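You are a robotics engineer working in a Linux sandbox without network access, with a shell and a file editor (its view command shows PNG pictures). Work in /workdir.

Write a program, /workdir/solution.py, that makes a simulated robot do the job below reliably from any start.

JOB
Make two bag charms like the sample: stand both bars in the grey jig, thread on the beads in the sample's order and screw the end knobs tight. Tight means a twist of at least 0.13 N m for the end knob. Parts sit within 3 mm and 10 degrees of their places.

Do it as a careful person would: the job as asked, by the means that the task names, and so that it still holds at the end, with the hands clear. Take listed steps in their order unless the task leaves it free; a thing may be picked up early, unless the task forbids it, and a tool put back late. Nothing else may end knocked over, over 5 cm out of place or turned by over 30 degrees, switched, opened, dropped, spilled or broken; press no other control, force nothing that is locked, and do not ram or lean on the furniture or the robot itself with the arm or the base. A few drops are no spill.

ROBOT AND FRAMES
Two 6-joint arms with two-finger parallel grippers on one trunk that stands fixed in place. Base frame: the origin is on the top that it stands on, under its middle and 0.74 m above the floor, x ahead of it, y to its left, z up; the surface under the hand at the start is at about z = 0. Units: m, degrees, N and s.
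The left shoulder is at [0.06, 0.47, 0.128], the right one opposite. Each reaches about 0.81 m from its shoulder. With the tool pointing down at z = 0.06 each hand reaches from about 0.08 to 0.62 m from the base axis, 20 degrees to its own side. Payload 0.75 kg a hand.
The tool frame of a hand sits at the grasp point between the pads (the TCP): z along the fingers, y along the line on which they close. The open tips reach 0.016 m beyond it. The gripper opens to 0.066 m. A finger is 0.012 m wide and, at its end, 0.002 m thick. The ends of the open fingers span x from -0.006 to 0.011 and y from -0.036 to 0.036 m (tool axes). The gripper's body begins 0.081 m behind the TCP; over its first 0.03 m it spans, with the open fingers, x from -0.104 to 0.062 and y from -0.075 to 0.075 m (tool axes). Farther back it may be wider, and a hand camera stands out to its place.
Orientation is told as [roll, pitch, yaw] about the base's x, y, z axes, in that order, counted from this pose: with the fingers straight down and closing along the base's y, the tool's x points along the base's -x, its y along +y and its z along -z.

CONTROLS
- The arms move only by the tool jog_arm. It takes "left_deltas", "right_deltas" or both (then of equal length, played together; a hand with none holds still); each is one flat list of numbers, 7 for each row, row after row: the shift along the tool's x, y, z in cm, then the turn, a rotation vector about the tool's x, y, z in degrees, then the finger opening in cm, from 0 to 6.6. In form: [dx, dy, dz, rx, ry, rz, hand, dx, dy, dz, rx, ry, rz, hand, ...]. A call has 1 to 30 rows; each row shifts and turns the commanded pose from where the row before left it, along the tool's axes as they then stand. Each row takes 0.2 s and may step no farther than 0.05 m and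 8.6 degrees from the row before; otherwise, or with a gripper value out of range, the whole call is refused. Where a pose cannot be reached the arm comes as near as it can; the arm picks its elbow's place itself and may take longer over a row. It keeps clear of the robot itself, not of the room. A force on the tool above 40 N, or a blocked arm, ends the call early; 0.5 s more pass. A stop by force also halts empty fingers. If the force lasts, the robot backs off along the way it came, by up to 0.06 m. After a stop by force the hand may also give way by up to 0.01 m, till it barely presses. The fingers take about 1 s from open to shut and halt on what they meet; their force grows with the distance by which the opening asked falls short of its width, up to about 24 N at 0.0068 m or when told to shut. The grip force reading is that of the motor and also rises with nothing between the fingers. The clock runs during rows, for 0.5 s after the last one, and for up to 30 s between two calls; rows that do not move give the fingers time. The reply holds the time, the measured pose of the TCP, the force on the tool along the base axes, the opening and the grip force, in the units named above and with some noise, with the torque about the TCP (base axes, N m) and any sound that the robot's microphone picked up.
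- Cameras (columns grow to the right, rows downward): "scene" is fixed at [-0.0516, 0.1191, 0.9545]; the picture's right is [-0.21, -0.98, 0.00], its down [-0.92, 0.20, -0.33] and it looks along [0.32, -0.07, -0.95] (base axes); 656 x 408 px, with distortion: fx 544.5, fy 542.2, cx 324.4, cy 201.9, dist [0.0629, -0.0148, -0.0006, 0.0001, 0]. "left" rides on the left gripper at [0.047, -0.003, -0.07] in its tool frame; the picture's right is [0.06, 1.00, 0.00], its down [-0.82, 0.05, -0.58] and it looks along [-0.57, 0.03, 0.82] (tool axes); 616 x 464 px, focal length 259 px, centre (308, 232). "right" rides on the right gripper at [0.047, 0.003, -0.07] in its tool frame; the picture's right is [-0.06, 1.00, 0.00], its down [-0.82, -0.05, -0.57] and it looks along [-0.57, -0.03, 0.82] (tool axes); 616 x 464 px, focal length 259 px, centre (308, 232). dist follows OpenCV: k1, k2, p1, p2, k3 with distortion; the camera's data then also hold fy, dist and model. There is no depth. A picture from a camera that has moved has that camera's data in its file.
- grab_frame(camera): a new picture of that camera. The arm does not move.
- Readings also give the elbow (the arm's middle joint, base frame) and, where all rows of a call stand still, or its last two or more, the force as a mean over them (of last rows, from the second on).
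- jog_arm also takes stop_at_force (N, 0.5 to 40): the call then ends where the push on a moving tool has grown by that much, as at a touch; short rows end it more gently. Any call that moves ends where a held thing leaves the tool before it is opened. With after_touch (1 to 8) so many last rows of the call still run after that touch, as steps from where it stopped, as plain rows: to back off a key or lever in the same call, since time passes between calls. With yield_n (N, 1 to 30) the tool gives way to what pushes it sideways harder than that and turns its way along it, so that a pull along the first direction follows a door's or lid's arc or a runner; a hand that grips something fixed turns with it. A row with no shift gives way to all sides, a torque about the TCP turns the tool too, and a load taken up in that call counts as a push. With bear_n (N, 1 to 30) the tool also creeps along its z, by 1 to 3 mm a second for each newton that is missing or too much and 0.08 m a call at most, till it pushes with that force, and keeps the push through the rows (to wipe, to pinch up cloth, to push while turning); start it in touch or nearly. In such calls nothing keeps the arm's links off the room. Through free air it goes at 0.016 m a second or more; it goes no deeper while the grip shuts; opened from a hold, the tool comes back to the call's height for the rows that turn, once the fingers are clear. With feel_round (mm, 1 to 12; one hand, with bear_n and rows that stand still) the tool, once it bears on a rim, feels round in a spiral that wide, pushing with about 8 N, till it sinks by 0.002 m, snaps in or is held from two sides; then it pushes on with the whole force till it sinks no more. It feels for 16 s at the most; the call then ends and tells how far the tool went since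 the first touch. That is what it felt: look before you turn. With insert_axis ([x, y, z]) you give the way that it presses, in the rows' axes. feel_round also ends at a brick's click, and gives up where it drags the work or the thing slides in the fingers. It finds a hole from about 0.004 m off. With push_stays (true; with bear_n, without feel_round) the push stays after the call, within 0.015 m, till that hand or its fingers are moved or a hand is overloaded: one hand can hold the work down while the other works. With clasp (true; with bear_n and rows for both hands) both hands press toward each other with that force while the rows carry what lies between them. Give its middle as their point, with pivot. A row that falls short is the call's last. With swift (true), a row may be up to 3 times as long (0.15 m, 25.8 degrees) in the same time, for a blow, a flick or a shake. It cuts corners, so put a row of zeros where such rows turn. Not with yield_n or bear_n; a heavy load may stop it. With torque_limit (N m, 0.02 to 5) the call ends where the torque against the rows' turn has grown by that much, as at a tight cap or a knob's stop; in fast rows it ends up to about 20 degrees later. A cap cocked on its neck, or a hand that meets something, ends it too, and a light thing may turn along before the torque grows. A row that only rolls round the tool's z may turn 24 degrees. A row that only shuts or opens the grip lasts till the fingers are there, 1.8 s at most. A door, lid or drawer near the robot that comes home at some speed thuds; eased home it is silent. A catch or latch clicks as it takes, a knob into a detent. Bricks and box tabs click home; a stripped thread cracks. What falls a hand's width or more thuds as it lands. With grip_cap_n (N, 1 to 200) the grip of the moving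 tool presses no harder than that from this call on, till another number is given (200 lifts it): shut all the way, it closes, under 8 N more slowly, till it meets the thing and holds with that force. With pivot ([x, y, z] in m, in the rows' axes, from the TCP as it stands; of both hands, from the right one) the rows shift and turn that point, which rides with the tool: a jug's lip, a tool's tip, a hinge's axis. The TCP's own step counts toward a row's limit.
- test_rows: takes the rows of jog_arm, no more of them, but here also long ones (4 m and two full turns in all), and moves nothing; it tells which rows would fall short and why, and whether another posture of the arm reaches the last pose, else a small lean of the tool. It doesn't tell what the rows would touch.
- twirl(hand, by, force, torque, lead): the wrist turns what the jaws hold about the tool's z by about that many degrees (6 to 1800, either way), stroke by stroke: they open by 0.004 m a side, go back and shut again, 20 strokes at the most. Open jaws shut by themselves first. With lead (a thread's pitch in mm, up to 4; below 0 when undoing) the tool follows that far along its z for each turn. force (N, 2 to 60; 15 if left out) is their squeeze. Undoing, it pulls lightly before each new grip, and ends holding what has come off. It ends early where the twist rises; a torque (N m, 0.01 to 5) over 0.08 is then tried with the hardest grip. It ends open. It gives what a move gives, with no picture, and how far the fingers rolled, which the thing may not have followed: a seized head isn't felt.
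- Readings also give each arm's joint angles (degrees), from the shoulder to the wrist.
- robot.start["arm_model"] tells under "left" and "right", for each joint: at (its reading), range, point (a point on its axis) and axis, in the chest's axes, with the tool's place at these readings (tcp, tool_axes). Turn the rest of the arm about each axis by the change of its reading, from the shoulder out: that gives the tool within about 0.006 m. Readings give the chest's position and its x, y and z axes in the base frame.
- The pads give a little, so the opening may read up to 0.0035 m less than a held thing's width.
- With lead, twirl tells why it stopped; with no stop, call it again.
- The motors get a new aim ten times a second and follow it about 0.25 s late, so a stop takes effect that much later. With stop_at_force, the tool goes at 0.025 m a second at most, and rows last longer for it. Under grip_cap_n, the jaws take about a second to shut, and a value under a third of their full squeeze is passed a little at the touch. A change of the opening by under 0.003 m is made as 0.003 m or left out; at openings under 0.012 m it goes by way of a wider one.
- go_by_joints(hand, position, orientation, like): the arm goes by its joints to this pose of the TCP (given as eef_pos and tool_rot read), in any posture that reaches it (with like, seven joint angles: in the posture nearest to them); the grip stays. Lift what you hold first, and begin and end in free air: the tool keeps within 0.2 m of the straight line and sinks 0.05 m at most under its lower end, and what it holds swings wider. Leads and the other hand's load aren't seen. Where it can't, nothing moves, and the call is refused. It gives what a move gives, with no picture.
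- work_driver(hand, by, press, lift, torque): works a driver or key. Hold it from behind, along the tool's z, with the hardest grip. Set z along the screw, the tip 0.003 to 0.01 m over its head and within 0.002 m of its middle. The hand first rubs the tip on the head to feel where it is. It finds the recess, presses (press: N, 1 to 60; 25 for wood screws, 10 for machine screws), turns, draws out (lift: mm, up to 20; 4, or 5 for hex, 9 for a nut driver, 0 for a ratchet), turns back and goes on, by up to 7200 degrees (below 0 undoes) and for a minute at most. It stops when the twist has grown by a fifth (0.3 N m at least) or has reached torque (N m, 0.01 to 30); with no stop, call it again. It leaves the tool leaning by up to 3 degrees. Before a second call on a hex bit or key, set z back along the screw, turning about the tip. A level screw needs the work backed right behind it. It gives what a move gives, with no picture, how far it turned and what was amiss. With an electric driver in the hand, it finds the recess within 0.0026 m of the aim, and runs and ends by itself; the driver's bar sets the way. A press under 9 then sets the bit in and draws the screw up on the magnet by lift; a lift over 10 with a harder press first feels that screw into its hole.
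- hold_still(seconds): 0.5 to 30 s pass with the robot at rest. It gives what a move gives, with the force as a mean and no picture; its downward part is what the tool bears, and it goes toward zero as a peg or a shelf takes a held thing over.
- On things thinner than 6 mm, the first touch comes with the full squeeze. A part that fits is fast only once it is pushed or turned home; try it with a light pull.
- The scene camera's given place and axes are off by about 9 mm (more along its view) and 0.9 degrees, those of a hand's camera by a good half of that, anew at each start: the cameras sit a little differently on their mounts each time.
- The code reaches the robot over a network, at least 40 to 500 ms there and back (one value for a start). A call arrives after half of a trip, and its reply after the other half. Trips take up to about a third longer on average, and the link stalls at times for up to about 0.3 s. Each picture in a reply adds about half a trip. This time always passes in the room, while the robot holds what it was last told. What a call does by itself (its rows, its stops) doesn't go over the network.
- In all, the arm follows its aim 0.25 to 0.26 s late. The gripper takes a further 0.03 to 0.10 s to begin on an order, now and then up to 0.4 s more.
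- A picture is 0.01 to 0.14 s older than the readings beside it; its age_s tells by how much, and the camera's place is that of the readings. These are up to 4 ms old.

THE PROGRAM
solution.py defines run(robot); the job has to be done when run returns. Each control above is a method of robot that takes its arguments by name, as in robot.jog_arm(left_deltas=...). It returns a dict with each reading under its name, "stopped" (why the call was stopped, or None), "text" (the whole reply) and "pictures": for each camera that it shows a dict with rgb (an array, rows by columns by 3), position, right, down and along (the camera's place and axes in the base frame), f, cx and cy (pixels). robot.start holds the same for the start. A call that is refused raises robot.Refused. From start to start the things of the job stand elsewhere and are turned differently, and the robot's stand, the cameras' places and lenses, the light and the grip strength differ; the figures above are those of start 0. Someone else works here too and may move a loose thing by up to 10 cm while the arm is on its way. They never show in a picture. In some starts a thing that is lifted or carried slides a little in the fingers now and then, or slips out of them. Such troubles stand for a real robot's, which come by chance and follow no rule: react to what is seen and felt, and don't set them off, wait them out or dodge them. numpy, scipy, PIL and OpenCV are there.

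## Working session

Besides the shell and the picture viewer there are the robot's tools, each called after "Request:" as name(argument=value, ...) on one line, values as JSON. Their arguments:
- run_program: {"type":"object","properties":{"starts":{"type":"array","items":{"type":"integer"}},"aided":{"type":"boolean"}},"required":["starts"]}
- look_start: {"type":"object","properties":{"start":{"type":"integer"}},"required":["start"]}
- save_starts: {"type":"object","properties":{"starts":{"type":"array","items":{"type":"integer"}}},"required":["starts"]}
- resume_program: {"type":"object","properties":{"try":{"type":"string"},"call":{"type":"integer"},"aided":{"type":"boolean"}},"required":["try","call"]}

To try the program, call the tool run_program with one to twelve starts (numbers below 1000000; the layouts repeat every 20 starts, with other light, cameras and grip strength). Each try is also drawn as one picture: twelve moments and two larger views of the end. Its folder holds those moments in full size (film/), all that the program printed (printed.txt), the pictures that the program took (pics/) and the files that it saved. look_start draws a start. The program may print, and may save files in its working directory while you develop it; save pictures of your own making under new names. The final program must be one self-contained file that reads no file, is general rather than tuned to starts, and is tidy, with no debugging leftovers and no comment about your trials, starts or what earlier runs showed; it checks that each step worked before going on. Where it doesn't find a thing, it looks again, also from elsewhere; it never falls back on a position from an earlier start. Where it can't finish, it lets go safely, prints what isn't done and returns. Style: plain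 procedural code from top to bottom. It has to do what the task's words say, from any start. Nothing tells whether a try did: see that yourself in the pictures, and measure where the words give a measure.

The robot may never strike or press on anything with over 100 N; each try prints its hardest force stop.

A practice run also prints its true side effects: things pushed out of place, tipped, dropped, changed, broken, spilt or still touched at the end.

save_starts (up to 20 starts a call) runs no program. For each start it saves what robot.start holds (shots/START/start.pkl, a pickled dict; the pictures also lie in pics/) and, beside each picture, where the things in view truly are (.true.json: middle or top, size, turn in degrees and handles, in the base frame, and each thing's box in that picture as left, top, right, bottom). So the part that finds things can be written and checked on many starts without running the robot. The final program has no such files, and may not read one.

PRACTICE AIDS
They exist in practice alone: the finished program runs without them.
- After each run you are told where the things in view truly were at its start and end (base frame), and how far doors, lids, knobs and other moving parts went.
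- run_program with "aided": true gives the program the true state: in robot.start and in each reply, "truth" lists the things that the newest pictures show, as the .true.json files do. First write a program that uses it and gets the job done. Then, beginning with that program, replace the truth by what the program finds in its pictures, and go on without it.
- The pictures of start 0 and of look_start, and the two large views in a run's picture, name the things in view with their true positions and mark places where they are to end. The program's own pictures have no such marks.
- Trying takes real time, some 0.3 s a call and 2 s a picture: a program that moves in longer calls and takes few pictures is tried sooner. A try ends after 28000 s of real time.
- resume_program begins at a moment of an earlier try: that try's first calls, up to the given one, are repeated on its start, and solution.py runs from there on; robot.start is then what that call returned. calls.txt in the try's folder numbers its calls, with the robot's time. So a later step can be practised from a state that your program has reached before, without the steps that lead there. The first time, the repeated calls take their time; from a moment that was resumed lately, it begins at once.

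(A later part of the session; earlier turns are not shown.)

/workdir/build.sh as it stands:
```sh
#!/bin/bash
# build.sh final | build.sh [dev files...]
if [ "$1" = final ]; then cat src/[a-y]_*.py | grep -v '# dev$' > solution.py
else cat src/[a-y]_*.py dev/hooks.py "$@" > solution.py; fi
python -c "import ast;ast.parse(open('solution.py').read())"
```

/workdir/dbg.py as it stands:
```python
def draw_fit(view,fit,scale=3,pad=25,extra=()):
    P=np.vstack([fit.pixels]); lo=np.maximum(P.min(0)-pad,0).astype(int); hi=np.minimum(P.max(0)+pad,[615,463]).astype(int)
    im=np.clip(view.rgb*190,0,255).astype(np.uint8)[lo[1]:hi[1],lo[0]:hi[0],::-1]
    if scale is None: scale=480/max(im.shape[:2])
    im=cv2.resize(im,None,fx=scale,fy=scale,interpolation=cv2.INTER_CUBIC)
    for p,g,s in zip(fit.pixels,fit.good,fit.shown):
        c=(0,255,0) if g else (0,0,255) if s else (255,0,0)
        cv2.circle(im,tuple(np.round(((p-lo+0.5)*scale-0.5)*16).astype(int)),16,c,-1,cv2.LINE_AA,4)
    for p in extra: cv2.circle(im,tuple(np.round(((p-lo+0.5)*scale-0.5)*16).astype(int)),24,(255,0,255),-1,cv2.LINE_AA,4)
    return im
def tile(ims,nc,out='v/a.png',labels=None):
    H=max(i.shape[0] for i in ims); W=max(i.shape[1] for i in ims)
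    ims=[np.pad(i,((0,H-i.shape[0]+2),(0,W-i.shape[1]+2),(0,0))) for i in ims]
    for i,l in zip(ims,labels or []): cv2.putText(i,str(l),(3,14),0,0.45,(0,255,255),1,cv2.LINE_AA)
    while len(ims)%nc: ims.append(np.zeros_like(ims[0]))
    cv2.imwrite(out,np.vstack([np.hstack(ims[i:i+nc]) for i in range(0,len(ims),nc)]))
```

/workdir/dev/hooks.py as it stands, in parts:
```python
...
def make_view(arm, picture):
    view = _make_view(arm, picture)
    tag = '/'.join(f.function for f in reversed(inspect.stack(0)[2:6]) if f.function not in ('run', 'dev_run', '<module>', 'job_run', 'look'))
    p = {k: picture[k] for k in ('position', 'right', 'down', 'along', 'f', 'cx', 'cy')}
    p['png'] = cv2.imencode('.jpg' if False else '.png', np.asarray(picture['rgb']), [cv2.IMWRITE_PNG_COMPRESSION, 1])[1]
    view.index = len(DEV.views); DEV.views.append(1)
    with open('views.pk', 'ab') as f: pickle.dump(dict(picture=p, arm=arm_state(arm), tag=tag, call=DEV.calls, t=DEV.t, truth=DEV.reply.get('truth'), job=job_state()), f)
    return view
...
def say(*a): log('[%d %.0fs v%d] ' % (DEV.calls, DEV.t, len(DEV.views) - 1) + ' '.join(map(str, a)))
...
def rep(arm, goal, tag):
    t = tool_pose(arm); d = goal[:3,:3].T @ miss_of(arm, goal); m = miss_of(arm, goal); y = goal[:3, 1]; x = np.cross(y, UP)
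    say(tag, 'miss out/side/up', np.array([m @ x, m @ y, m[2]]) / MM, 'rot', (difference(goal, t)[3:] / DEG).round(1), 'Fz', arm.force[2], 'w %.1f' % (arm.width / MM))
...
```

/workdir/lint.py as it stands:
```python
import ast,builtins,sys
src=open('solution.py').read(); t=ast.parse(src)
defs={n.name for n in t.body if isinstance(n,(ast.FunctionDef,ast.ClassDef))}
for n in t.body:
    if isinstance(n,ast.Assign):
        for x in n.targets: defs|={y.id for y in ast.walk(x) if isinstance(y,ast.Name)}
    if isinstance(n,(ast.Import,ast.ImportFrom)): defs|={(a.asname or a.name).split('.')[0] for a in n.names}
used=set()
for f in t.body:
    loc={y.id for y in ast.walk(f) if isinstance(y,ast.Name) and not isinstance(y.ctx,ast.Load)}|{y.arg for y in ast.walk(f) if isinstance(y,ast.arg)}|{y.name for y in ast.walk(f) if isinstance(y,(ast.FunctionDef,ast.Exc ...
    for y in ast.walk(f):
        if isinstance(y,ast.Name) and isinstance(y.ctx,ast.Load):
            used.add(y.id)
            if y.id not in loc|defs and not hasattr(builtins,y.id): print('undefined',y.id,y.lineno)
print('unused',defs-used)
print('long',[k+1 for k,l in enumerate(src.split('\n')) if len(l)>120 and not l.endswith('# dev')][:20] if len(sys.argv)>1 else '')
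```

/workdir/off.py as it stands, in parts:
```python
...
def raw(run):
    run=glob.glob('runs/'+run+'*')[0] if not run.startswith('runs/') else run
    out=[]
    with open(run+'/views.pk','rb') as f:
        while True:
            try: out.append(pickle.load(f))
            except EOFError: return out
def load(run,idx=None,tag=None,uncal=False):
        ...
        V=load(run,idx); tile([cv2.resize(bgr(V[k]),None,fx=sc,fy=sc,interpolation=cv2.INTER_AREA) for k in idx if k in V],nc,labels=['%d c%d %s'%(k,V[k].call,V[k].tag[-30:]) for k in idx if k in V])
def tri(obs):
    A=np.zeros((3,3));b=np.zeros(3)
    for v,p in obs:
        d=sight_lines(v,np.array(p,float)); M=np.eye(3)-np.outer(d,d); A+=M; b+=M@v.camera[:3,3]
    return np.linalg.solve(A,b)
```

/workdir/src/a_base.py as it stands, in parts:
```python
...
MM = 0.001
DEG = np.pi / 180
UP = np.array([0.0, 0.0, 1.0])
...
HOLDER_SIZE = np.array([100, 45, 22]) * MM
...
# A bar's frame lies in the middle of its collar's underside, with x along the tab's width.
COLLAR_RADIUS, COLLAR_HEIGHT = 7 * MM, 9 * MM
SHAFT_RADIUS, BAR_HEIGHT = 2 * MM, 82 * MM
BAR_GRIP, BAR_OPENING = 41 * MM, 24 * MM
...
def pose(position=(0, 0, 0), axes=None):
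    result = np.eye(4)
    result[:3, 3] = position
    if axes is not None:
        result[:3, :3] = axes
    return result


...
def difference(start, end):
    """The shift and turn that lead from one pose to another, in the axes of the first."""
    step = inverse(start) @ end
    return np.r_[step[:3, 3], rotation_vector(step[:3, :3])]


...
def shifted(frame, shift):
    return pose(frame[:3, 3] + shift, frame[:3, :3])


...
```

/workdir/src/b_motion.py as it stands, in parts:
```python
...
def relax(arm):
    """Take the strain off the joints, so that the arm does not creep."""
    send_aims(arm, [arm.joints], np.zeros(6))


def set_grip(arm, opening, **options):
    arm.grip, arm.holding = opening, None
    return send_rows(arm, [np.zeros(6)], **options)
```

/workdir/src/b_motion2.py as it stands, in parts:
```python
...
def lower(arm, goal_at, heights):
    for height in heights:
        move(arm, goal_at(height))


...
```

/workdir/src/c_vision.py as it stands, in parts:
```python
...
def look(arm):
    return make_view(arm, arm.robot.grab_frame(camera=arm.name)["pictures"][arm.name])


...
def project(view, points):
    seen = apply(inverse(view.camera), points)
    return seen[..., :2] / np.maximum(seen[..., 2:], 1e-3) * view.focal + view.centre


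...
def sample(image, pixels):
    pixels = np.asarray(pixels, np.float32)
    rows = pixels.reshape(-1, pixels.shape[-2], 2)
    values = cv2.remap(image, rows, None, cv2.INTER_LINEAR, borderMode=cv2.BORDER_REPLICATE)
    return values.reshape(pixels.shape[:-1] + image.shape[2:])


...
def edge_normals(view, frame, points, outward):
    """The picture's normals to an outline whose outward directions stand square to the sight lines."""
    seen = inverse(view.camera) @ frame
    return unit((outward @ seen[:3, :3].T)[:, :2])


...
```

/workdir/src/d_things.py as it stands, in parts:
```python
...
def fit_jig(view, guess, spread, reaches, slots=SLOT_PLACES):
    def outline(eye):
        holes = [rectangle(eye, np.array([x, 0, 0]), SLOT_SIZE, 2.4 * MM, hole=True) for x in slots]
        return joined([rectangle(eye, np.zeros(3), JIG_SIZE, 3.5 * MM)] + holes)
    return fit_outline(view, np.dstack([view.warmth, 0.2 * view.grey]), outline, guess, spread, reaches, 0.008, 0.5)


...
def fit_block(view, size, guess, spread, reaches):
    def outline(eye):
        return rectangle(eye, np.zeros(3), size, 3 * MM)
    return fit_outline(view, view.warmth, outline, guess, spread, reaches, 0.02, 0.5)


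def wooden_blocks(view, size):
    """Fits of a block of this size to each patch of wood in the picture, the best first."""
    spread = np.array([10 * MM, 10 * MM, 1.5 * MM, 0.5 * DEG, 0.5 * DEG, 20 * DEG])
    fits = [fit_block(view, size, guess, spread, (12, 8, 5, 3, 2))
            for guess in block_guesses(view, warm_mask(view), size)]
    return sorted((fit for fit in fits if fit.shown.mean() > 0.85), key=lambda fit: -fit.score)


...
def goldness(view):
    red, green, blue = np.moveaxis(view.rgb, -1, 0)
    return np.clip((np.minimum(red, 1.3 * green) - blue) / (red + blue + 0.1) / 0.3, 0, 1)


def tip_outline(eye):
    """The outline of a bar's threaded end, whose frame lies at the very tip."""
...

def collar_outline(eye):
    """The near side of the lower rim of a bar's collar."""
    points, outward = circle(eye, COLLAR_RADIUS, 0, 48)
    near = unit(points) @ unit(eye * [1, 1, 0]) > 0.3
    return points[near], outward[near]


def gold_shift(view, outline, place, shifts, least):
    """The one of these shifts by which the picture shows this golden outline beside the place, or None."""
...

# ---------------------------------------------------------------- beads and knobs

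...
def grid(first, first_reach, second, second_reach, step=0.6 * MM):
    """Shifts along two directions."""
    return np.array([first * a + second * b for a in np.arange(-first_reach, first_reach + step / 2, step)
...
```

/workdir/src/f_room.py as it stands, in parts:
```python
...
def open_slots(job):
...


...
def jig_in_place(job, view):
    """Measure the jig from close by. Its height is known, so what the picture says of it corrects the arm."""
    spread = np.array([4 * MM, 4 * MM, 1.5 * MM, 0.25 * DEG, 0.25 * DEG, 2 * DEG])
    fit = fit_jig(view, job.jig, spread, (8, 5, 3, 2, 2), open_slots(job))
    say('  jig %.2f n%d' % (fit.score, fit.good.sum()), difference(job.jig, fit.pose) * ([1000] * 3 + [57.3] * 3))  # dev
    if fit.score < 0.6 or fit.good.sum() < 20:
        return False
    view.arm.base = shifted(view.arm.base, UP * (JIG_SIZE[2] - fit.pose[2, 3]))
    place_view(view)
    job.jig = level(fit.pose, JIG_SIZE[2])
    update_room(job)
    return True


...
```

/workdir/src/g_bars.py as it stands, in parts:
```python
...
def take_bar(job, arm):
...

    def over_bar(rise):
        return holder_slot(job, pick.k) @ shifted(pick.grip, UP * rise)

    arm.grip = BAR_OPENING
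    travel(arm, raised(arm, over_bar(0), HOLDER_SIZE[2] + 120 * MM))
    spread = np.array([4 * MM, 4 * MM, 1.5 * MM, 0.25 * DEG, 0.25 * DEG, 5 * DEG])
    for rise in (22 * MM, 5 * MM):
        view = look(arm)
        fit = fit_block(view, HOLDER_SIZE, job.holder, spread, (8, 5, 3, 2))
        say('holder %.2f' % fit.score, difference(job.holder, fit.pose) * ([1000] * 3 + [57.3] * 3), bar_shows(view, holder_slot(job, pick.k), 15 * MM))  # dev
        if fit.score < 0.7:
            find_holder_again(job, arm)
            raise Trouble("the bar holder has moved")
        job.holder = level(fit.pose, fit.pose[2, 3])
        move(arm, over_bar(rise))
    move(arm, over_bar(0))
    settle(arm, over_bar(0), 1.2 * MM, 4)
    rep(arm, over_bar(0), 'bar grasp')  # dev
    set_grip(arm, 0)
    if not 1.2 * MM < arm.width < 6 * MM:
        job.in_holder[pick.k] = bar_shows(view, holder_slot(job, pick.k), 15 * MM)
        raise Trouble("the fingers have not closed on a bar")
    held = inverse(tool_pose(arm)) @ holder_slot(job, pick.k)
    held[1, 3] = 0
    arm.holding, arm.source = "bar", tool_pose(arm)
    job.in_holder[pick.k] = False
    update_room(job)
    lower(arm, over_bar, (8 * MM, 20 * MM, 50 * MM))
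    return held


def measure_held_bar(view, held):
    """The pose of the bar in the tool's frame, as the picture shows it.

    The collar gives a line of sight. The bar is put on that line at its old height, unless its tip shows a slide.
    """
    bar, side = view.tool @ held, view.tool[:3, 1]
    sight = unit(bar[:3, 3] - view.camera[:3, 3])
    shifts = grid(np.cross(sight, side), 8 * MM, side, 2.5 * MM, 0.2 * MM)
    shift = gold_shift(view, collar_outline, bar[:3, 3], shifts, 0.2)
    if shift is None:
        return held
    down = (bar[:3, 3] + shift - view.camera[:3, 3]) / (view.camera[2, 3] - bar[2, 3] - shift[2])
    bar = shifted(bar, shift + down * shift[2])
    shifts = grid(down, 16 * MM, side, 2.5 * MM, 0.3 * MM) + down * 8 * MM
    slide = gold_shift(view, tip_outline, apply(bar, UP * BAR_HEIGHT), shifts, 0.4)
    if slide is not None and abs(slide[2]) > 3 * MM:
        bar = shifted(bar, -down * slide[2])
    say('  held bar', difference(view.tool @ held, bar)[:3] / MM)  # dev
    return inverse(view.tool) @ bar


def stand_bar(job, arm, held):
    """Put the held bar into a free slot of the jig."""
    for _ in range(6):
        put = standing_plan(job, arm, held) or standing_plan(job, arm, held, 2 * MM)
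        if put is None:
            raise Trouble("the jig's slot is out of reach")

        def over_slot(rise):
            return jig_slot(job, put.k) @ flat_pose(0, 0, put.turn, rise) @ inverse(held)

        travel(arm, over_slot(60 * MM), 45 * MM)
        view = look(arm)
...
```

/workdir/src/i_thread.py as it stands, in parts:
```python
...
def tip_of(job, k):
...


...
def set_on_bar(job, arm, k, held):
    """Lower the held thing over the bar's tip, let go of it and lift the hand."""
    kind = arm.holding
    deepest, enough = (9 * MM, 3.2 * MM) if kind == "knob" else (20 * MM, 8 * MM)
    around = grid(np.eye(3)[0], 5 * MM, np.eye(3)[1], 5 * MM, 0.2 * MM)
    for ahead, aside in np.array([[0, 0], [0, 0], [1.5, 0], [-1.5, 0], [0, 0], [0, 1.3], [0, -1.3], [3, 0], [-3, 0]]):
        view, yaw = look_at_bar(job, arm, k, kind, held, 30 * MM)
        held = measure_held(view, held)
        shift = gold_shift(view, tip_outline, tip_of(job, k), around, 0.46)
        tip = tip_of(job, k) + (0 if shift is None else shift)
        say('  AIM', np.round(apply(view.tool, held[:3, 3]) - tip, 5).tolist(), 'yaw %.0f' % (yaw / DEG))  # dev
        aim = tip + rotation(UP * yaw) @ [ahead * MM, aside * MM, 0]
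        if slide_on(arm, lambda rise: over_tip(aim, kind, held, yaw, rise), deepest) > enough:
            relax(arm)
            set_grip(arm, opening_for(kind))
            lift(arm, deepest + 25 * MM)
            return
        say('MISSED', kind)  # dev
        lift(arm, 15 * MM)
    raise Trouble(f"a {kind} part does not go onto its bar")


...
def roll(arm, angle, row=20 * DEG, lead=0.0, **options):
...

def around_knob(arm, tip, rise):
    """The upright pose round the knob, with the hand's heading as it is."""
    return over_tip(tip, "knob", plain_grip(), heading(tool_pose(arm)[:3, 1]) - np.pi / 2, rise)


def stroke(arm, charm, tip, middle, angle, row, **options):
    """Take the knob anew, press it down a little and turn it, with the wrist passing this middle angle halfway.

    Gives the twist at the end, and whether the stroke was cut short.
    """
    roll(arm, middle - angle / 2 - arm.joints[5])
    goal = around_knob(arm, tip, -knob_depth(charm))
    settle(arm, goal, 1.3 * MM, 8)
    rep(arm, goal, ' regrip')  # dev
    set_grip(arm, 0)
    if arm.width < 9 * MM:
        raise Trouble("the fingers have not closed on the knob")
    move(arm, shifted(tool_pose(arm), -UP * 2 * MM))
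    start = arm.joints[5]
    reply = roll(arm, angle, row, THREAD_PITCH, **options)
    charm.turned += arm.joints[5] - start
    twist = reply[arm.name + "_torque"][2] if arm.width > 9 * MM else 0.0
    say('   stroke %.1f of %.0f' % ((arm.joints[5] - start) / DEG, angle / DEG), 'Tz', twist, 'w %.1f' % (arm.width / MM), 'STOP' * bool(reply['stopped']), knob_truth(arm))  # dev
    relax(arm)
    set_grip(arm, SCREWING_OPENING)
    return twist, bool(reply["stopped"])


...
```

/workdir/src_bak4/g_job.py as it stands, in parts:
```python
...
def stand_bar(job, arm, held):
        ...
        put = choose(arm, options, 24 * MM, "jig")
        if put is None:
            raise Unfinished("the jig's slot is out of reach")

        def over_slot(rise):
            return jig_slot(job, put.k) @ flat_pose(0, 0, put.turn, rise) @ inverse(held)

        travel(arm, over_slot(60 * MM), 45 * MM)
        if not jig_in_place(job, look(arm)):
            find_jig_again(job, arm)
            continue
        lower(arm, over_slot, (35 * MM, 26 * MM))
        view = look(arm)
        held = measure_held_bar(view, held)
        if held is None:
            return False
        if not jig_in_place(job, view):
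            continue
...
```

View /workdir/v/a.png

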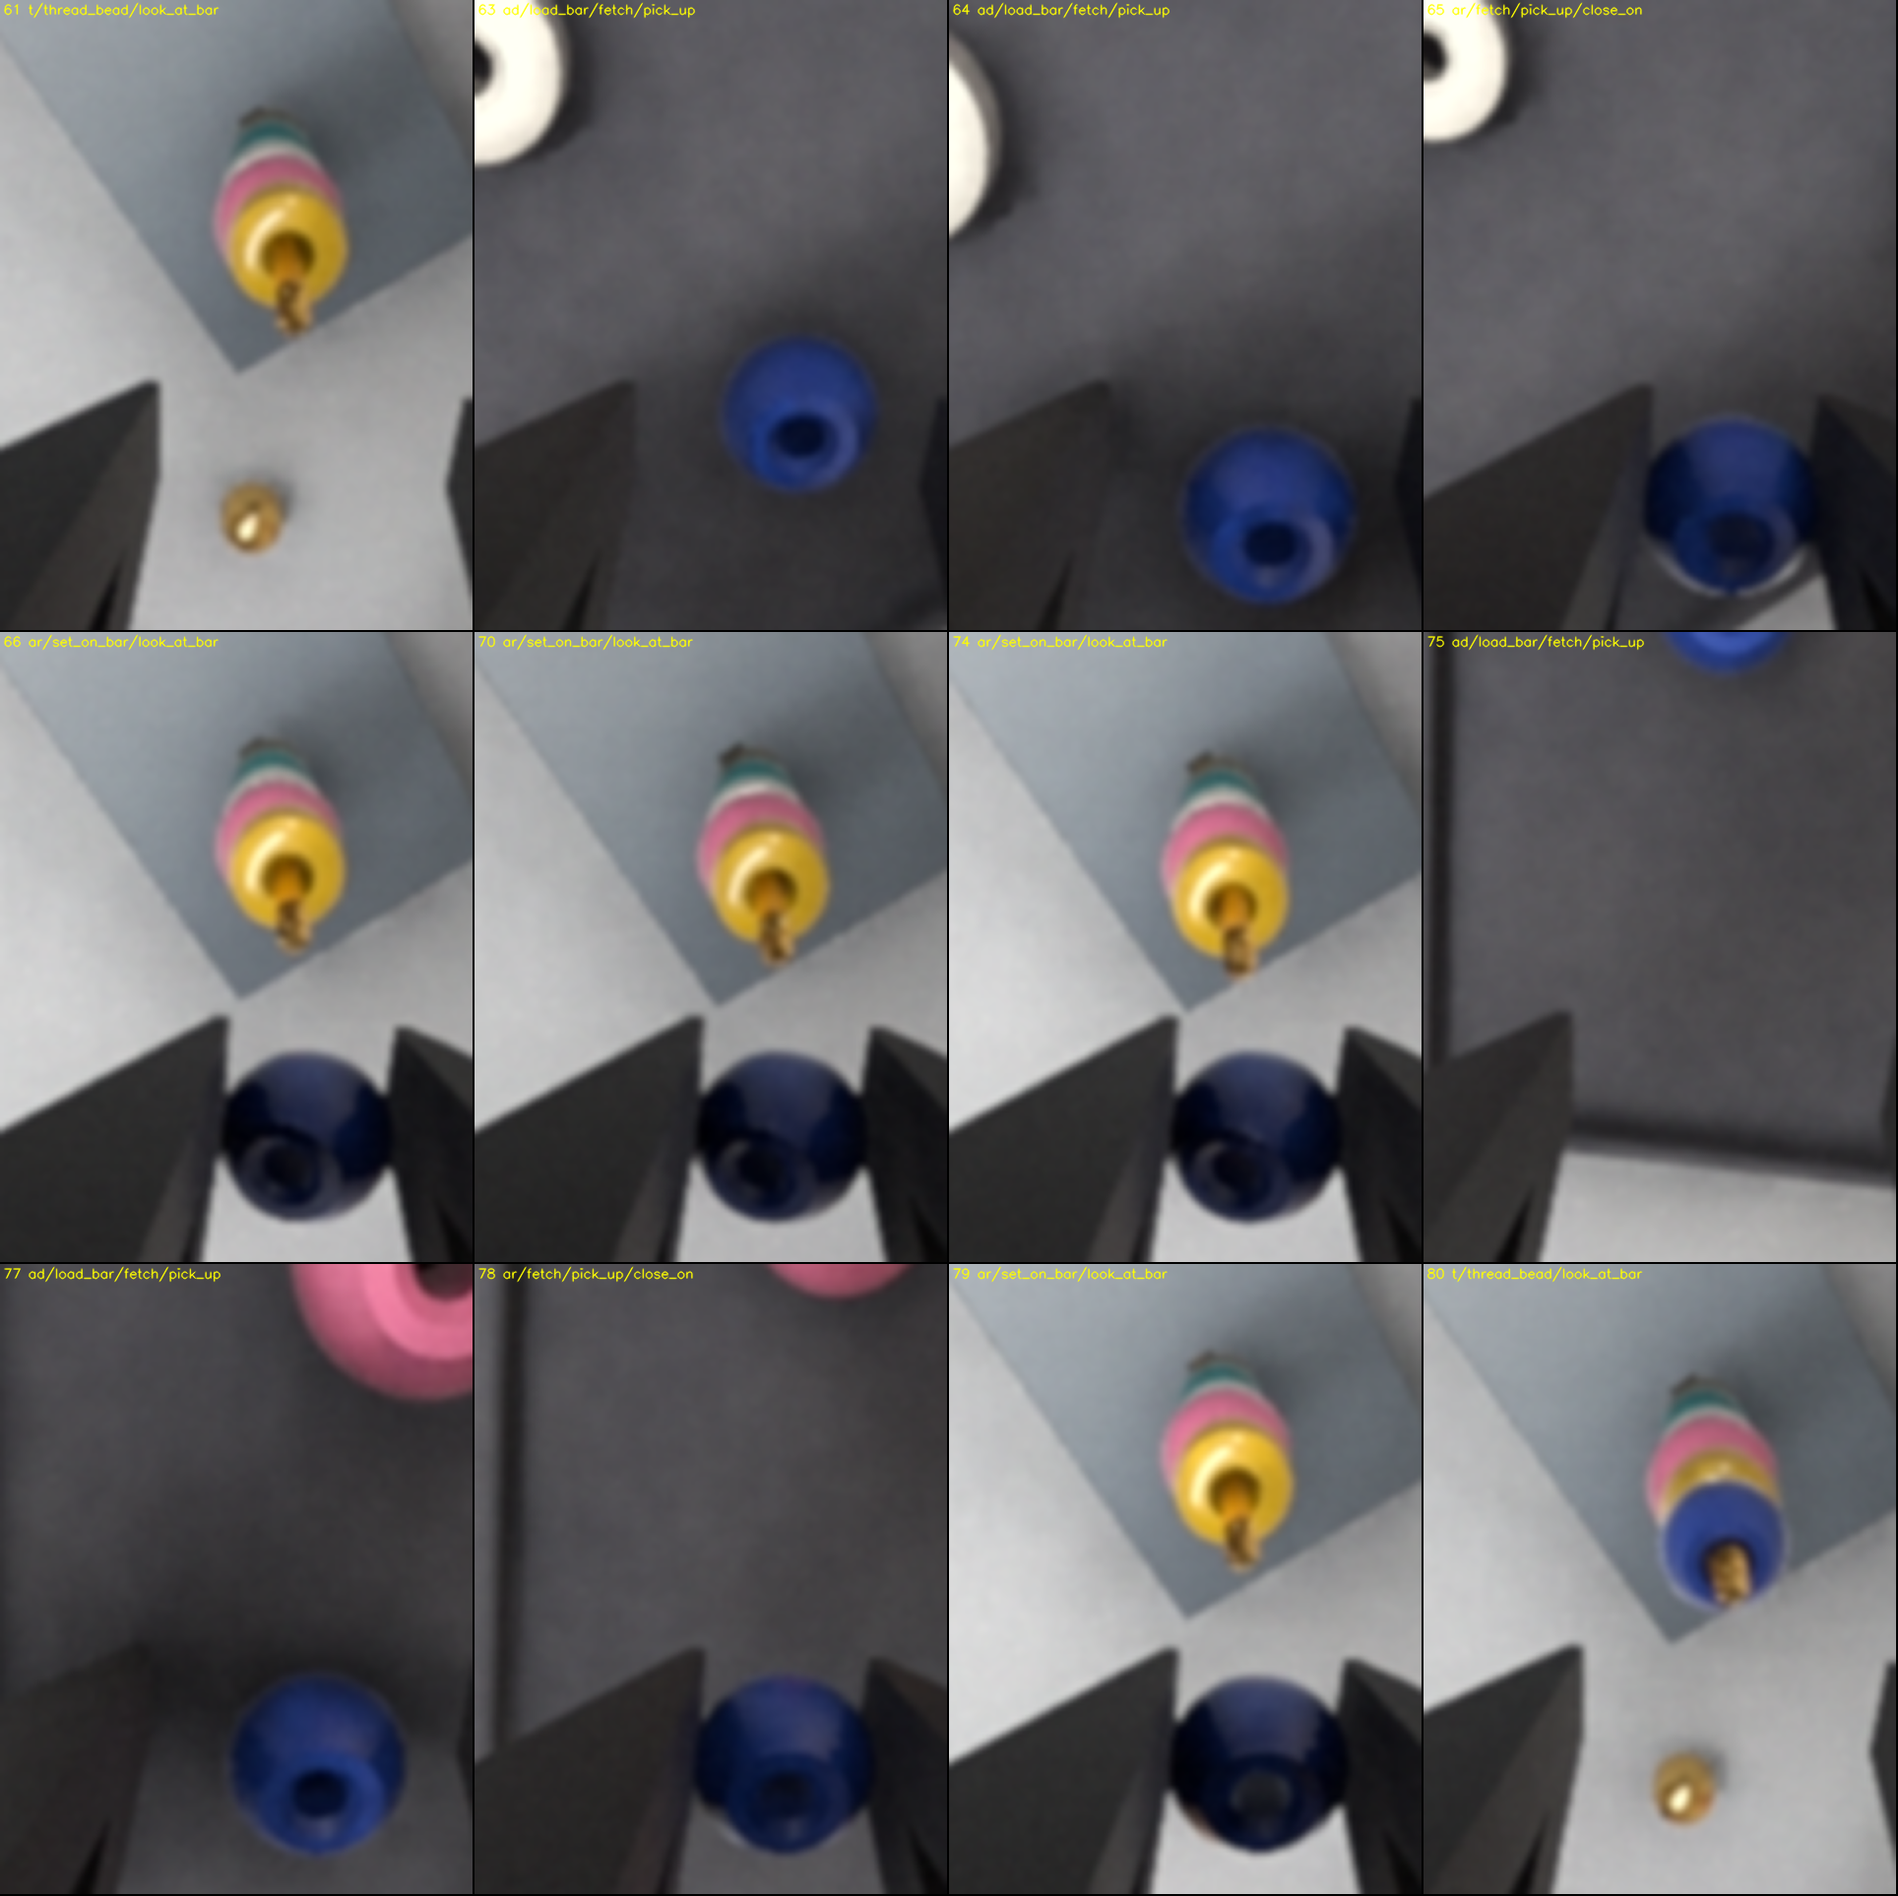

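```bash
cd /workdir && cat t59.py; grep -n "MISSED" runs/055_start47/log.txt | head -3; n=$(grep -n "MISSED" runs/055_start47/log.txt | head -1 | cut -d: -f1); sed -n "$((n-32)),$((n+16))p" runs/055_start47/log.txt | cut -c1-200
```

```text
import sys; sys.argv=['x']; exec(open('off.py').read().split("if __name__")[0])
V=load('055_start47',[61,63,64,65,66,70,74,75,77,78,79,80])
ims=[crop(v,(310,170),(60,80),4,im=shown(v)) for v in V.values()]
tile(ims,4,labels=['%d %s'%(k,v.tag[-25:]) for k,v in V.items()])
160:[256 328s v66] MISSED blue
174:[269 340s v67] MISSED blue
188:[282 351s v68] MISSED blue
[224 296s v60]  at 2.5 miss out/side/up [1.   0.49 1.03] rot [ 0.  -0.3  0. ] Fz 4.5 w 15.4
[225 297s v60]  at 0.0 miss out/side/up [0.33 0.65 0.73] rot [ 0.  -0.3 -0.1] Fz 4.7 w 15.4
[226 298s v60]  at -2.5 miss out/side/up [-0.35  0.27  1.53] rot [-0.  -0.1 -0. ] Fz 4.8 w 15.4
[227 298s v60]  at -5.0 miss out/side/up [-0.18  0.42  2.13] rot [-0.  -0.1 -0.1] Fz 5.3 w 15.4
[228 299s v60]  at -8.0 miss out/side/up [0.33 0.32 2.22] rot [-0.  -0.1 -0.1] Fz 5.2 w 15.4
[229 300s v60]  at -12.0 miss out/side/up [0.53 0.23 1.92] rot [-0.  -0.1 -0.1] Fz 4.5 w 15.4
[230 301s v60]  at -19.0 miss out/side/up [-0.46  0.07  0.81] rot [-0.  -0.   0.2] Fz 4.6 w 15.4
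[235 306s v61]   jig 0.95 n80 [ 0.4   0.13  0.18 -0.    0.01  0.03]
[235 306s v61] THREADED yellow 1.00
[235 306s v61]   chose cost 0.26 room 11 {'yaw': -37, 'lean': 0}
[235 306s v61]   chose cost 0.32 room 12 {'yaw': -78, 'lean': 0}
[237 309s v62]    blue fit 0.91 c1.00 s0.80 [ 0.28  0.96 -2.04] 
[237 309s v62]       dz 0.0 size dz -2.0
[239 311s v63]    blue fit 0.75 c1.00 s0.71 [ 1.01 -0.88 -2.44] 
[239 311s v63]       dz 0.1 size dz -2.4
[239 311s v63]  grasp miss out/side/up [ 0.91 -2.01 15.97] rot [ 0.3 -0.2 -0.2] Fz 4.5 w 28.3
[242 313s v64]    blue fit 0.86 c1.00 s0.70 [ 1.36 -0.39 -1.71] 
[242 313s v64]       dz 0.3 size dz -1.7
[242 313s v64]  grasp miss out/side/up [-1.3  -0.97 -1.01] rot [0.1 0.3 0.4] Fz 2.3 w 28.3
[245 316s v65]   held 0.59 c1.00 s0.66 w 15.6 [-1.11  0.   11.45] [-1.07  0.13 -0.65] fit [ 0.08  0.35 -2.49  1.33] 
[248 320s v66]   jig 0.93 n79 [-0.27 -0.04  0.02 -0.    0.02  0.04]
[248 320s v66]   held 0.79 c0.68 s0.75 w 15.4 [-0.04  0.13 12.1 ] [0.16 0.01 0.1 ] fit [ 1.63  0.28 -2.24 -1.35] 
[248 320s v66]   tip 0.59 [0.2 0.4 0. ]
[248 320s v66]   AIM [0.00081, -0.00385, 0.03852] yaw -69
[249 322s v66]  at 19.0 miss out/side/up [ 0.82  0.11 -1.02] rot [-0.3  0.   0.1] Fz 2.4 w 15.6
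[250 322s v66]  at 12.0 miss out/side/up [-0.14  0.05  0.17] rot [ 0.1  0.  -0.1] Fz 2.6 w 15.4
[251 323s v66]  at 8.0 miss out/side/up [-0.02  0.85 -1.03] rot [-0.2  0.   0. ] Fz 4.9 w 15.6
[252 324s v66]  at 5.0 miss out/side/up [-0.13 -0.29 -1.54] rot [0.2 0.2 0.1] Fz 5.7 w 15.4
[253 325s v66]  at 0.0 miss out/side/up [0.31 1.35 0.27] rot [-0.2  0.  -0.4] Fz 4.7 w 15.6
[254 326s v66]  at -2.5 miss out/side/up [0.25 1.16 0.57] rot [-0.2 -0.1 -0.1] Fz 4.7 w 15.4
[255 327s v66]  at -5.0 miss out/side/up [-0.26 -0.47 -1.94] rot [0.3 0.  0.2] Fz 7.5 w 15.4
[256 328s v66]  at -12.0 miss out/side/up [ 0.44 -1.19  4.96] rot [ 0.1 -0.2  0.3] Fz 11.1 w 15.4
[256 328s v66] MISSED blue
[260 331s v67]   jig 0.96 n82 [-0.08 -0.05  0.04 -0.01  0.01 -0.05]
[260 331s v67]   held 0.77 c0.74 s0.74 w 15.6 [-0.19  0.14 12.  ] [ 0.01 -0.01  0.  ] fit [ 1.5   0.27 -2.37 -0.08] 
[260 331s v67]   tip 0.61 [0.8 0.2 0. ]
[260 331s v67]   AIM [-4e-05, -0.00349, 0.03699] yaw -69
[261 332s v67]  at 19.0 miss out/side/up [-0.21 -0.55 -0.06] rot [-0.1  0.3  0.1] Fz 2.2 w 15.4
[262 333s v67]  at 12.0 miss out/side/up [ 1.   -0.28  1.24] rot [-0.1 -0.3  0. ] Fz 2.3 w 15.4
[263 334s v67]  at 8.0 miss out/side/up [-0.76  0.09 -1.78] rot [0.3 0.3 0.1] Fz 5.0 w 15.4
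[264 335s v67]  at 2.5 miss out/side/up [-0.21  1.69 -2.97] rot [-0.2  0.  -0.4] Fz 3.5 w 15.6
[265 336s v67]  at -2.5 miss out/side/up [-0.27  0.41 -0.28] rot [ 0.2  0.3 -0.1] Fz 3.8 w 15.4
[266 337s v67]  at -5.0 miss out/side/up [1.04 0.97 0.53] rot [-0.1 -0.3 -0.1] Fz 1.2 w 15.4
[267 338s v67]  at -8.0 miss out/side/up [-0.13  0.13  1.03] rot [-0.3 -0.1 -0.1] Fz 6.8 w 15.4
[268 339s v67]  at -12.0 miss out/side/up [ 0.31 -1.77  4.63] rot [ 0.2 -0.3 -0.1] Fz 7.9 w 15.4
[269 340s v67]  at -19.0 miss out/side/up [ 4.82 -1.5  11.54] rot [ 0.1 -1.5  0.2] Fz 18.0 w 15.6
[269 340s v67] MISSED blue
[273 343s v68]   jig 0.96 n82 [ 0.31 -0.04  0.08 -0.01  0.01  0.02]
[273 343s v68]   held 0.77 c0.79 s0.74 w 15.4 [-0.2   0.12 12.  ] [0.04 0.01 0.03] fit [ 1.35  0.26 -2.06 -1.48] 
```

```bash
cd /workdir && cp -r src src_bak6 && python - <<'EOF'
import re
def sub(f, a, b):
    s = open(f).read(); assert s.count(a) == 1, (f, a, s.count(a)); open(f, 'w').write(s.replace(a, b))
def cut(f, a, b):
    s = open(f).read(); i = s.index(a); j = s.index(b, i); open(f, 'w').write(s[:i] + s[j:])
# collar experiment out
sub('src/a_base.py', 'COLLAR_RADIUS, COLLAR_HEIGHT = 7 * MM, 9 * MM\nSHAFT_RADIUS, BAR_HEIGHT = 2 * MM, 82 * MM', 'COLLAR_HEIGHT, SHAFT_RADIUS, BAR_HEIGHT = 9 * MM, 2 * MM, 82 * MM')
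cut('src/d_things.py', 'def collar_outline', '# ---------------------------------------------------------------- beads and knobs')
sub('src/d_things.py', '# ---------------------------------------------------------------- beads and knobs', '''def measure_tip(view, tip):
    """Where the picture shows a bar's tip that is expected here; if it is not plain to see, just here."""
    shifts = grid(np.eye(3)[0], 5 * MM, np.eye(3)[1], 5 * MM, 0.2 * MM)
    points, outward = tip_outline(view.camera[:3, 3] - tip)
    normals = 1.2 * edge_normals(view, pose(tip), points, outward)
    pixels = project(view, tip + points + shifts[:, None])
    image = goldness(view)
    scores = np.mean(sample(image, pixels - normals) - sample(image, pixels + normals), axis=1)
    say('  tip %.2f' % scores.max(), shifts[scores.argmax()] / MM)  # dev
    return tip + shifts[scores.argmax()] if scores.max() > 0.46 else tip


# ---------------------------------------------------------------- beads and knobs''')
sub('src/i_thread.py', '''        shift = gold_shift(view, tip_outline, tip_of(job, k), around, 0.46)
        tip = tip_of(job, k) + (0 if shift is None else shift)
''', '''        tip = measure_tip(view, tip_of(job, k))
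''')
sub('src/i_thread.py', '    around = grid(np.eye(3)[0], 5 * MM, np.eye(3)[1], 5 * MM, 0.2 * MM)\n', '')
sub('src/i_thread.py', '(20 * MM, 8 * MM)', '(20 * MM, 6 * MM)')
cut('src/g_bars.py', 'def measure_held_bar', 'def stand_bar')
# wrist sign
sub('src/i_thread.py', 'def around_knob(', '''def wrist_angle(arm):
    """The angle of the last joint, counted in the sense in which a knob is screwed on."""
    return -arm.side * arm.joints[5]


def around_knob(''')
sub('src/i_thread.py', 'roll(arm, middle - angle / 2 - arm.joints[5])', 'roll(arm, middle - angle / 2 - wrist_angle(arm))')
sub('src/i_thread.py', 'start = arm.joints[5]\n', 'start = wrist_angle(arm)\n')
sub('src/i_thread.py', 'charm.turned += arm.joints[5] - start', 'charm.turned += wrist_angle(arm) - start')
sub('src/i_thread.py', "((arm.joints[5] - start) / DEG", "((wrist_angle(arm) - start) / DEG")
# bars
sub('src/g_bars.py', '    lower(arm, over_bar, (8 * MM, 20 * MM, 50 * MM))\n', '    lower(arm, lambda rise: shifted(arm.source, UP * rise), (8 * MM, 20 * MM, 50 * MM))\n')
sub('src/g_bars.py', '''def stand_bar(job, arm, held):
    """Put the held bar into a free slot of the jig."""
    for _ in range(6):
''', '''def stand_bar(job, arm, gripped):
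    """Put the held bar into a free slot of the jig. If it does not go in, it may lie farther along the pads."""
    for along in np.array([0, 0, 3.5, -3.5, 0, 6, -6]) * MM:
        held = gripped @ pose(np.cross(gripped[1, :3], UP) * along)
''')
sub('src/g_bars.py', '''        view = look(arm)
        held = measure_held_bar(view, held)
        if not jig_in_place(job, view):
''', '''        if not jig_in_place(job, look(arm)):
''')
EOF
./build.sh && python lint.py 1; grep -n "holder" runs/055_start62/log.txt | head; sed -n 1,60p runs/055_start62/log.txt | cut -c1-190
```

```text
unused {'restore', 'truth', 'dev_drop', 'traceback', 'extra', 'time'}
long [1780, 1789, 1793, 1795, 1797, 1810, 1811, 1815, 1829, 1846]
7:[61 131s v28] holder 0.97 [ 0.76  0.22  0.33 -0.    0.    0.  ] True
8:[63 133s v29] holder 0.97 [-0.25  0.01 -0.12  0.01  0.    0.05] True
18:[93 181s v33] holder 0.79 [ 0.93  0.52 -0.84  0.    0.02 -0.31] True
19:[95 183s v34] holder 0.82 [-0.    0.06 -0.4   0.    0.05  0.02] True
34:[134 265s v40] holder 1.00 [-4.41  0.43  1.27 -0.01  0.02 -0.13] True
35:[136 266s v41] holder 1.00 [ 0.05 -0.21  0.18 -0.01  0.    0.03] False
39:[145 284s v42] holder 1.00 [-0.45 -0.41 -0.3  -0.    0.02  0.07] True
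40:[147 285s v43] holder 0.98 [ 0.16  0.4  -0.21  0.    0.05 -0.02] False
44:[155 295s v44] holder 0.98 [-0.41 -0.43  0.81  0.   -0.07 -0.02] True
45:[157 297s v45] holder 0.97 [ 0.14  0.24 -0.34  0.   -0.1   0.17] True
[23 45s v10] right dq [-0.03 -0.29  0.13  1.05 -1.59 -3.  ] cam [-1.96  3.88 -0.72] [ 0.41  0.02 -0.29] base [ 0.01 -0.    1.22] [ 0.19  0.1  -0.  ]
[31 61s v14] wood 315 knob(267,-142,8) knob(375,-297,8) white(386,138,9) yellow(298,116,9) blue(288,159,11) blue(378,178,11) white(333,170,9) pink(342,126,12) pink(277,201,12) yellow(270,242
[33 66s v15] sample ['teal', 'white', 'pink', 'yellow', 'blue'] 1.0
[56 114s v26] left dq [-0.56  0.21 -0.43  1.06  0.62  1.11] cam [0.83 1.73 6.25] [-0.58  0.31  0.09] base [0.03 0.92 2.36] [-0.5   0.25  0.01]
[58 122s v27] white(386,133,9) pink(341,124,12) blue(377,176,11) yellow(296,114,9) white(332,166,9) teal(368,218,11) blue(286,156,11) red(322,208,12) purple(359,260,11) pink(278,199,12) teal
[59 126s v27] BAR PLAN cost 0.6 height 41 turn -180 lean 0
[61 131s v28] holder 0.97 [ 0.76  0.22  0.33 -0.    0.    0.  ] True
[63 133s v29] holder 0.97 [-0.25  0.01 -0.12  0.01  0.    0.05] True
[69 140s v29] bar grasp miss out/side/up [-0.49  0.18 -0.78] rot [0.1 0.1 0. ] Fz -4.2 w 23.5
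[76 156s v30]   tip 0.53 [ 0.23  0.2  -0.1 ]
[76 156s v30]   jig 0.93 n74 [-0.38 -0.35  0.9   0.   -0.03  0.04]
[79 158s v31]   jig 0.90 n57 [ 0.16 -0.03 -0.64  0.   -0.02 -0.13]
[84 164s v31]  in miss out/side/up [ 0.93 -1.48  4.83] rot [ 0.3 -0.4  0.2] Fz 11.4 w 2.2
   [call 85 stopped: stopped in row 3 (right hand): it sank and bears again, or is held from two sides; the commanded pose is now the measured one]
[86 172s v31] bar in miss out/side/up [-0.38 -0.25  0.31] rot [ 0.  -0.3  0.2] Fz -1.24 w 2.0
[91 177s v32]   jig 0.89 n67 [-0.02 -0.07  0.31  0.   -0.02  0.06]
[91 177s v32] BAR PLAN cost 3.3 height 55 turn 0 lean 0
[93 181s v33] holder 0.79 [ 0.93  0.52 -0.84  0.    0.02 -0.31] True
[95 183s v34] holder 0.82 [-0.    0.06 -0.4   0.    0.05  0.02] True
[97 185s v34] bar grasp miss out/side/up [ 0.24  0.6  -0.04] rot [-0.1  0.1 -0.2] Fz 4.4 w 24.0
[103 192s v35]   tip 0.45 [ 0.9   0.79 -7.9 ]
[103 192s v35]   jig 0.71 n53 [ 0.38  0.35  0.14 -0.   -0.01  0.26]
[106 195s v36]   jig 0.69 n46 [-0.19 -0.3  -0.17  0.   -0.   -0.14]
[111 201s v36]  in miss out/side/up [ 1.23 -0.8   4.13] rot [ 0.5 -0.3 -0.2] Fz 13.6 w 2.2
[112 218s v36] bar in miss out/side/up [ 1.   -0.13 13.29] rot [ 0.6  0.1 -0.6] Fz 7.82 w 2.4
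[115 220s v37]   tip 0.56 [ 0.23  0.2  -4.9 ]
[115 220s v37]   jig 0.80 n59 [ 0.46  0.18  0.13  0.    0.02 -0.01]
[118 223s v38]   jig 0.70 n48 [-0.42 -0.2  -0.09  0.   -0.01 -0.07]
[123 229s v38]  in miss out/side/up [ 0.35 -2.08  2.86] rot [ 0.5 -0.1  0.2] Fz -1.6 w 2.4
[124 247s v38] bar in miss out/side/up [ 3.29 -3.61  6.59] rot [ 1.2 -0.7  0.2] Fz 7.54 w 2.4
[129 252s v39]   jig 0.93 n70 [ 0.28  0.08 -0.84  0.01  0.11 -0.07]
[129 252s v39] TROUBLE move_bar a bar does not stand in the jig [235.75 -49.87 134.25]
[131 254s v39] BAR PLAN cost 0.7 height 41 turn -180 lean 0
[134 265s v40] holder 1.00 [-4.41  0.43  1.27 -0.01  0.02 -0.13] True
[136 266s v41] holder 1.00 [ 0.05 -0.21  0.18 -0.01  0.    0.03] False
[139 270s v41] bar grasp miss out/side/up [-0.76  0.41  0.38] rot [-0.6  0.2 -0.3] Fz -2.4 w 24.4
[140 272s v41] TROUBLE move_bar the fingers have not closed on a bar [ 346.29 -221.17   64.91]
[142 275s v41] BAR PLAN cost 3.3 height 55 turn 0 lean 0
[145 284s v42] holder 1.00 [-0.45 -0.41 -0.3  -0.    0.02  0.07] True
[147 285s v43] holder 0.98 [ 0.16  0.4  -0.21  0.    0.05 -0.02] False
[150 289s v43] bar grasp miss out/side/up [ 0.14 -0.43 -0.68] rot [ 0.   0.1 -0.1] Fz -1.7 w 24.0
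[151 290s v43] TROUBLE move_bar the fingers have not closed on a bar [ 341.56 -172.88   76.33]
[153 293s v43] BAR PLAN cost 0.6 height 41 turn 0 lean 0
[155 295s v44] holder 0.98 [-0.41 -0.43  0.81  0.   -0.07 -0.02] True
[157 297s v45] holder 0.97 [ 0.14  0.24 -0.34  0.   -0.1   0.17] True
[160 300s v45] bar grasp miss out/side/up [ 0.31 -0.23 -1.62] rot [ 0.1 -0.1  0. ] Fz -1.0 w 24.0
[161 302s v45] TROUBLE move_bar the fingers have not closed on a bar [ 348.02 -223.26   62.13]
[163 305s v45] BAR PLAN cost 0.6 height 41 turn 0 lean 0
[165 306s v46] holder 0.96 [-0.21  0.01  0.41 -0.01 -0.07 -0.19] True
[167 308s v47] holder 1.00 [ 0.35 -0.01 -0.29 -0.01 -0.09  0.2 ] True
[170 312s v47] bar grasp miss out/side/up [ 0.18 -0.15 -0.84] rot [-0.1 -0.2 -0.2] Fz -5.6 w 24.0
[171 313s v47] TROUBLE move_bar the fingers have not closed on a bar [ 347.36 -221.87   63.48]
[173 316s v47] BAR PLAN cost 0.6 height 41 turn 0 lean 0
[175 318s v48] holder 0.95 [-0.47 -0.14  0.53  0.   -0.07 -0.09] True
[177 319s v49] holder 0.98 [ 0.6  -0.21 -0.66 -0.03 -0.11 -0.31] True
[179 322s v49] bar grasp miss out/side/up [-0.14 -0.76 -0.7 ] rot [ 0.  -0.2  0. ] Fz 4.6 w 24.0
[180 323s v49] TROUBLE move_bar the fingers have not closed on a bar [ 348.05 -222.67   61.56]
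```

```bash
cd /workdir && python - <<'EOF'
def sub(f, a, b):
    s = open(f).read(); assert s.count(a) == 1, (f, a, s.count(a)); open(f, 'w').write(s.replace(a, b))
sub('src/d_things.py', 'def wooden_blocks(', '''def refit(fit_from, frame):
    """Fit a block that last stood at this frame. Its short edges are easily missed, so try a few shifts along it."""
    fits = {shift: fit_from(frame @ pose([shift, 0, 0])) for shift in np.array([0, 4, -4, 8, -8]) * MM}
    return fits[max(fits, key=lambda shift: fits[shift].score - 0.05 * (shift != 0))]


def wooden_blocks(''')
sub('src/g_bars.py', 'fit = fit_block(view, HOLDER_SIZE, job.holder, spread, (8, 5, 3, 2))', 'fit = refit(lambda guess: fit_block(view, HOLDER_SIZE, guess, spread, (8, 5, 3, 2)), job.holder)')
sub('src/f_room.py', 'fit = fit_jig(view, job.jig, spread, (8, 5, 3, 2, 2), open_slots(job))', 'fit = refit(lambda guess: fit_jig(view, guess, spread, (8, 5, 3, 2, 2), open_slots(job)), job.jig)')
sub('src/g_bars.py', """    rep(arm, over_bar(0), 'bar grasp')  # dev
    set_grip(arm, 0)
""", """    rep(arm, over_bar(0), 'bar grasp')  # dev
    relax(arm)
    set_grip(arm, 0)
    rep(arm, over_bar(0), 'bar shut')  # dev
""")
EOF
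cat > t60.py <<'EOF'
import sys; sys.argv=['x']; exec(open('off.py').read().split("if __name__")[0])
from multiprocessing import Pool
def one(run):
    out=[]; n=0; t=0
    for k,v in load(run).items():
        j=v.job
        if 'take_bar' in v.tag and 'find' not in v.tag and 'locate' not in v.tag and 'search' not in v.tag:
            spread = np.array([4 * MM, 4 * MM, 1.5 * MM, 0.25 * DEG, 0.25 * DEG, 5 * DEG]); f=lambda g: fit_block(v, HOLDER_SIZE, g, spread, (8, 5, 3, 2)); fr=j.holder
        elif v.tag.endswith(('look_at_bar','stand_bar')):
            spread = np.array([4 * MM, 4 * MM, 1.5 * MM, 0.25 * DEG, 0.25 * DEG, 2 * DEG]); f=lambda g: fit_jig(v, g, spread, (8, 5, 3, 2, 2), open_slots(j)); fr=j.jig
        else: continue
        t0=time.time(); a=f(fr); b=refit(f,fr); n+=1; t+=time.time()-t0
        d=difference(a.pose,b.pose)[:3]/MM
        if np.abs(d).max()>0.01: out.append('%s %d %s %.2f->%.2f n %d->%d %s'%(run,k,v.tag[-12:],a.score,b.score,a.good.sum(),b.good.sum(),d))
    return out+['%s n %d t %.2f'%(run,n,t/max(n,1))]
with Pool(4) as p:
    for o in p.map(one,sorted(glob.glob('runs/055_*'))): print('\n'.join(o))
EOF
nproc; python t60.py
```

```text
2
Still running in the background as job /tmp/bash_jobs.1000/86938cfc07bf (pid 9828).
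```

```bash
cat /tmp/bash_jobs.1000/86938cfc07bf/stdout; ps aux --sort=-%cpu | head -8; free -m
```

```text
2
USER       PID %CPU %MEM    VSZ   RSS TTY      STAT START   TIME COMMAND
root        51  0.6  0.0      0     0 ?        S    Dec25   3:59 [kswapd0]
root         1  0.3  0.3  66564 14304 ?        S<Ll Dec25   2:23 /process_api --firecracker-init --addr 0.0.0.0:2024 --max-ws-buffer-size 32768 --block-local-connections --log-vsock-port 5002 --control-vsock-port 5001 --listen-vsock-port 2024 --tcp-readiness-only --auth-required
               total        used        free      shared  buff/cache   available
Mem:            3984        2201        1867          13          81        1783
Swap:              0           0           0
```

```bash
kill -- -$(cat /tmp/bash_jobs.1000/86938cfc07bf/pid); cd /workdir && cat >> off.py <<'EOF'
def each(run,want=lambda tag:True):
    for k,r in enumerate(raw(run)):
        if not want(r['tag']): continue
        a=dict(r['arm']); a['whites']=list(a['whites'][:-1] if len(a['whites'])<12 else a['whites'])
        arm=SimpleNamespace(**a,room={}); p=dict(r['picture']); p['rgb']=cv2.imdecode(p['png'],1)
        v=make_view(arm,p); v.tag=r['tag']; v.index=k; v.call=r['call']; v.truth=r['truth']; v.raw=p['rgb']; v.t=r['t']; v.job=SimpleNamespace(**r['job']) if r.get('job') else None
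        yield k,v
EOF
python - <<'EOF'
s=open('off.py').read(); i=s.index("if __name__"); j=s.index("def tri(")
open('off.py','w').write(s[:i]+s[j:]+s[i:j])
s=open('t60.py').read().replace("load(run).items()","each(run,lambda t:t.endswith(('look_at_bar','stand_bar','take_bar')))").replace("with Pool(4) as p:\n    for o in p.map(one,sorted(glob.glob('runs/055_*'))): print('\\n'.join(o))","for r in sorted(glob.glob('runs/055_*')): print('\\n'.join(one(r)),flush=True)")
open('t60.py','w').write(s)
EOF
timeout 550 python t60.py; df -h . | tail -1
```

```text
runs/055_start45 n 36 t 0.03
runs/055_start47 n 45 t 0.03
runs/055_start51 n 40 t 0.03
runs/055_start53 n 36 t 0.03
runs/055_start54 n 36 t 0.03
runs/055_start56 49 /look_at_bar 0.82->0.88 n 94->100 [ 0.   -0.   -0.01]
runs/055_start56 n 37 t 0.03
runs/055_start57 n 36 t 0.03
runs/055_start58 n 39 t 0.03
runs/055_start59 n 36 t 0.03
runs/055_start60 57 /look_at_bar 0.81->0.86 n 54->57 [ 0.09 -0.08  0.22]
runs/055_start60 n 38 t 0.03
runs/055_start61 36 ar/stand_bar 0.76->0.82 n 52->56 [-0.02  0.01 -0.  ]
runs/055_start61 n 36 t 0.03
runs/055_start62 33 bar/take_bar 0.79->0.97 n 60->70 [-5.27  0.01  0.05]
runs/055_start62 34 bar/take_bar 0.82->0.97 n 53->63 [-4.98 -0.02  0.08]
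runs/055_start62 n 22 t 0.03
/dev/vda        252G  9.2G   72G  12% /
```

```bash
cd /workdir && ./build.sh && python lint.py 1
```

```text
unused {'traceback', 'truth', 'restore', 'time', 'dev_drop', 'extra'}
long [1788, 1797, 1801, 1803, 1805, 1818, 1819, 1823, 1837, 1854]
```

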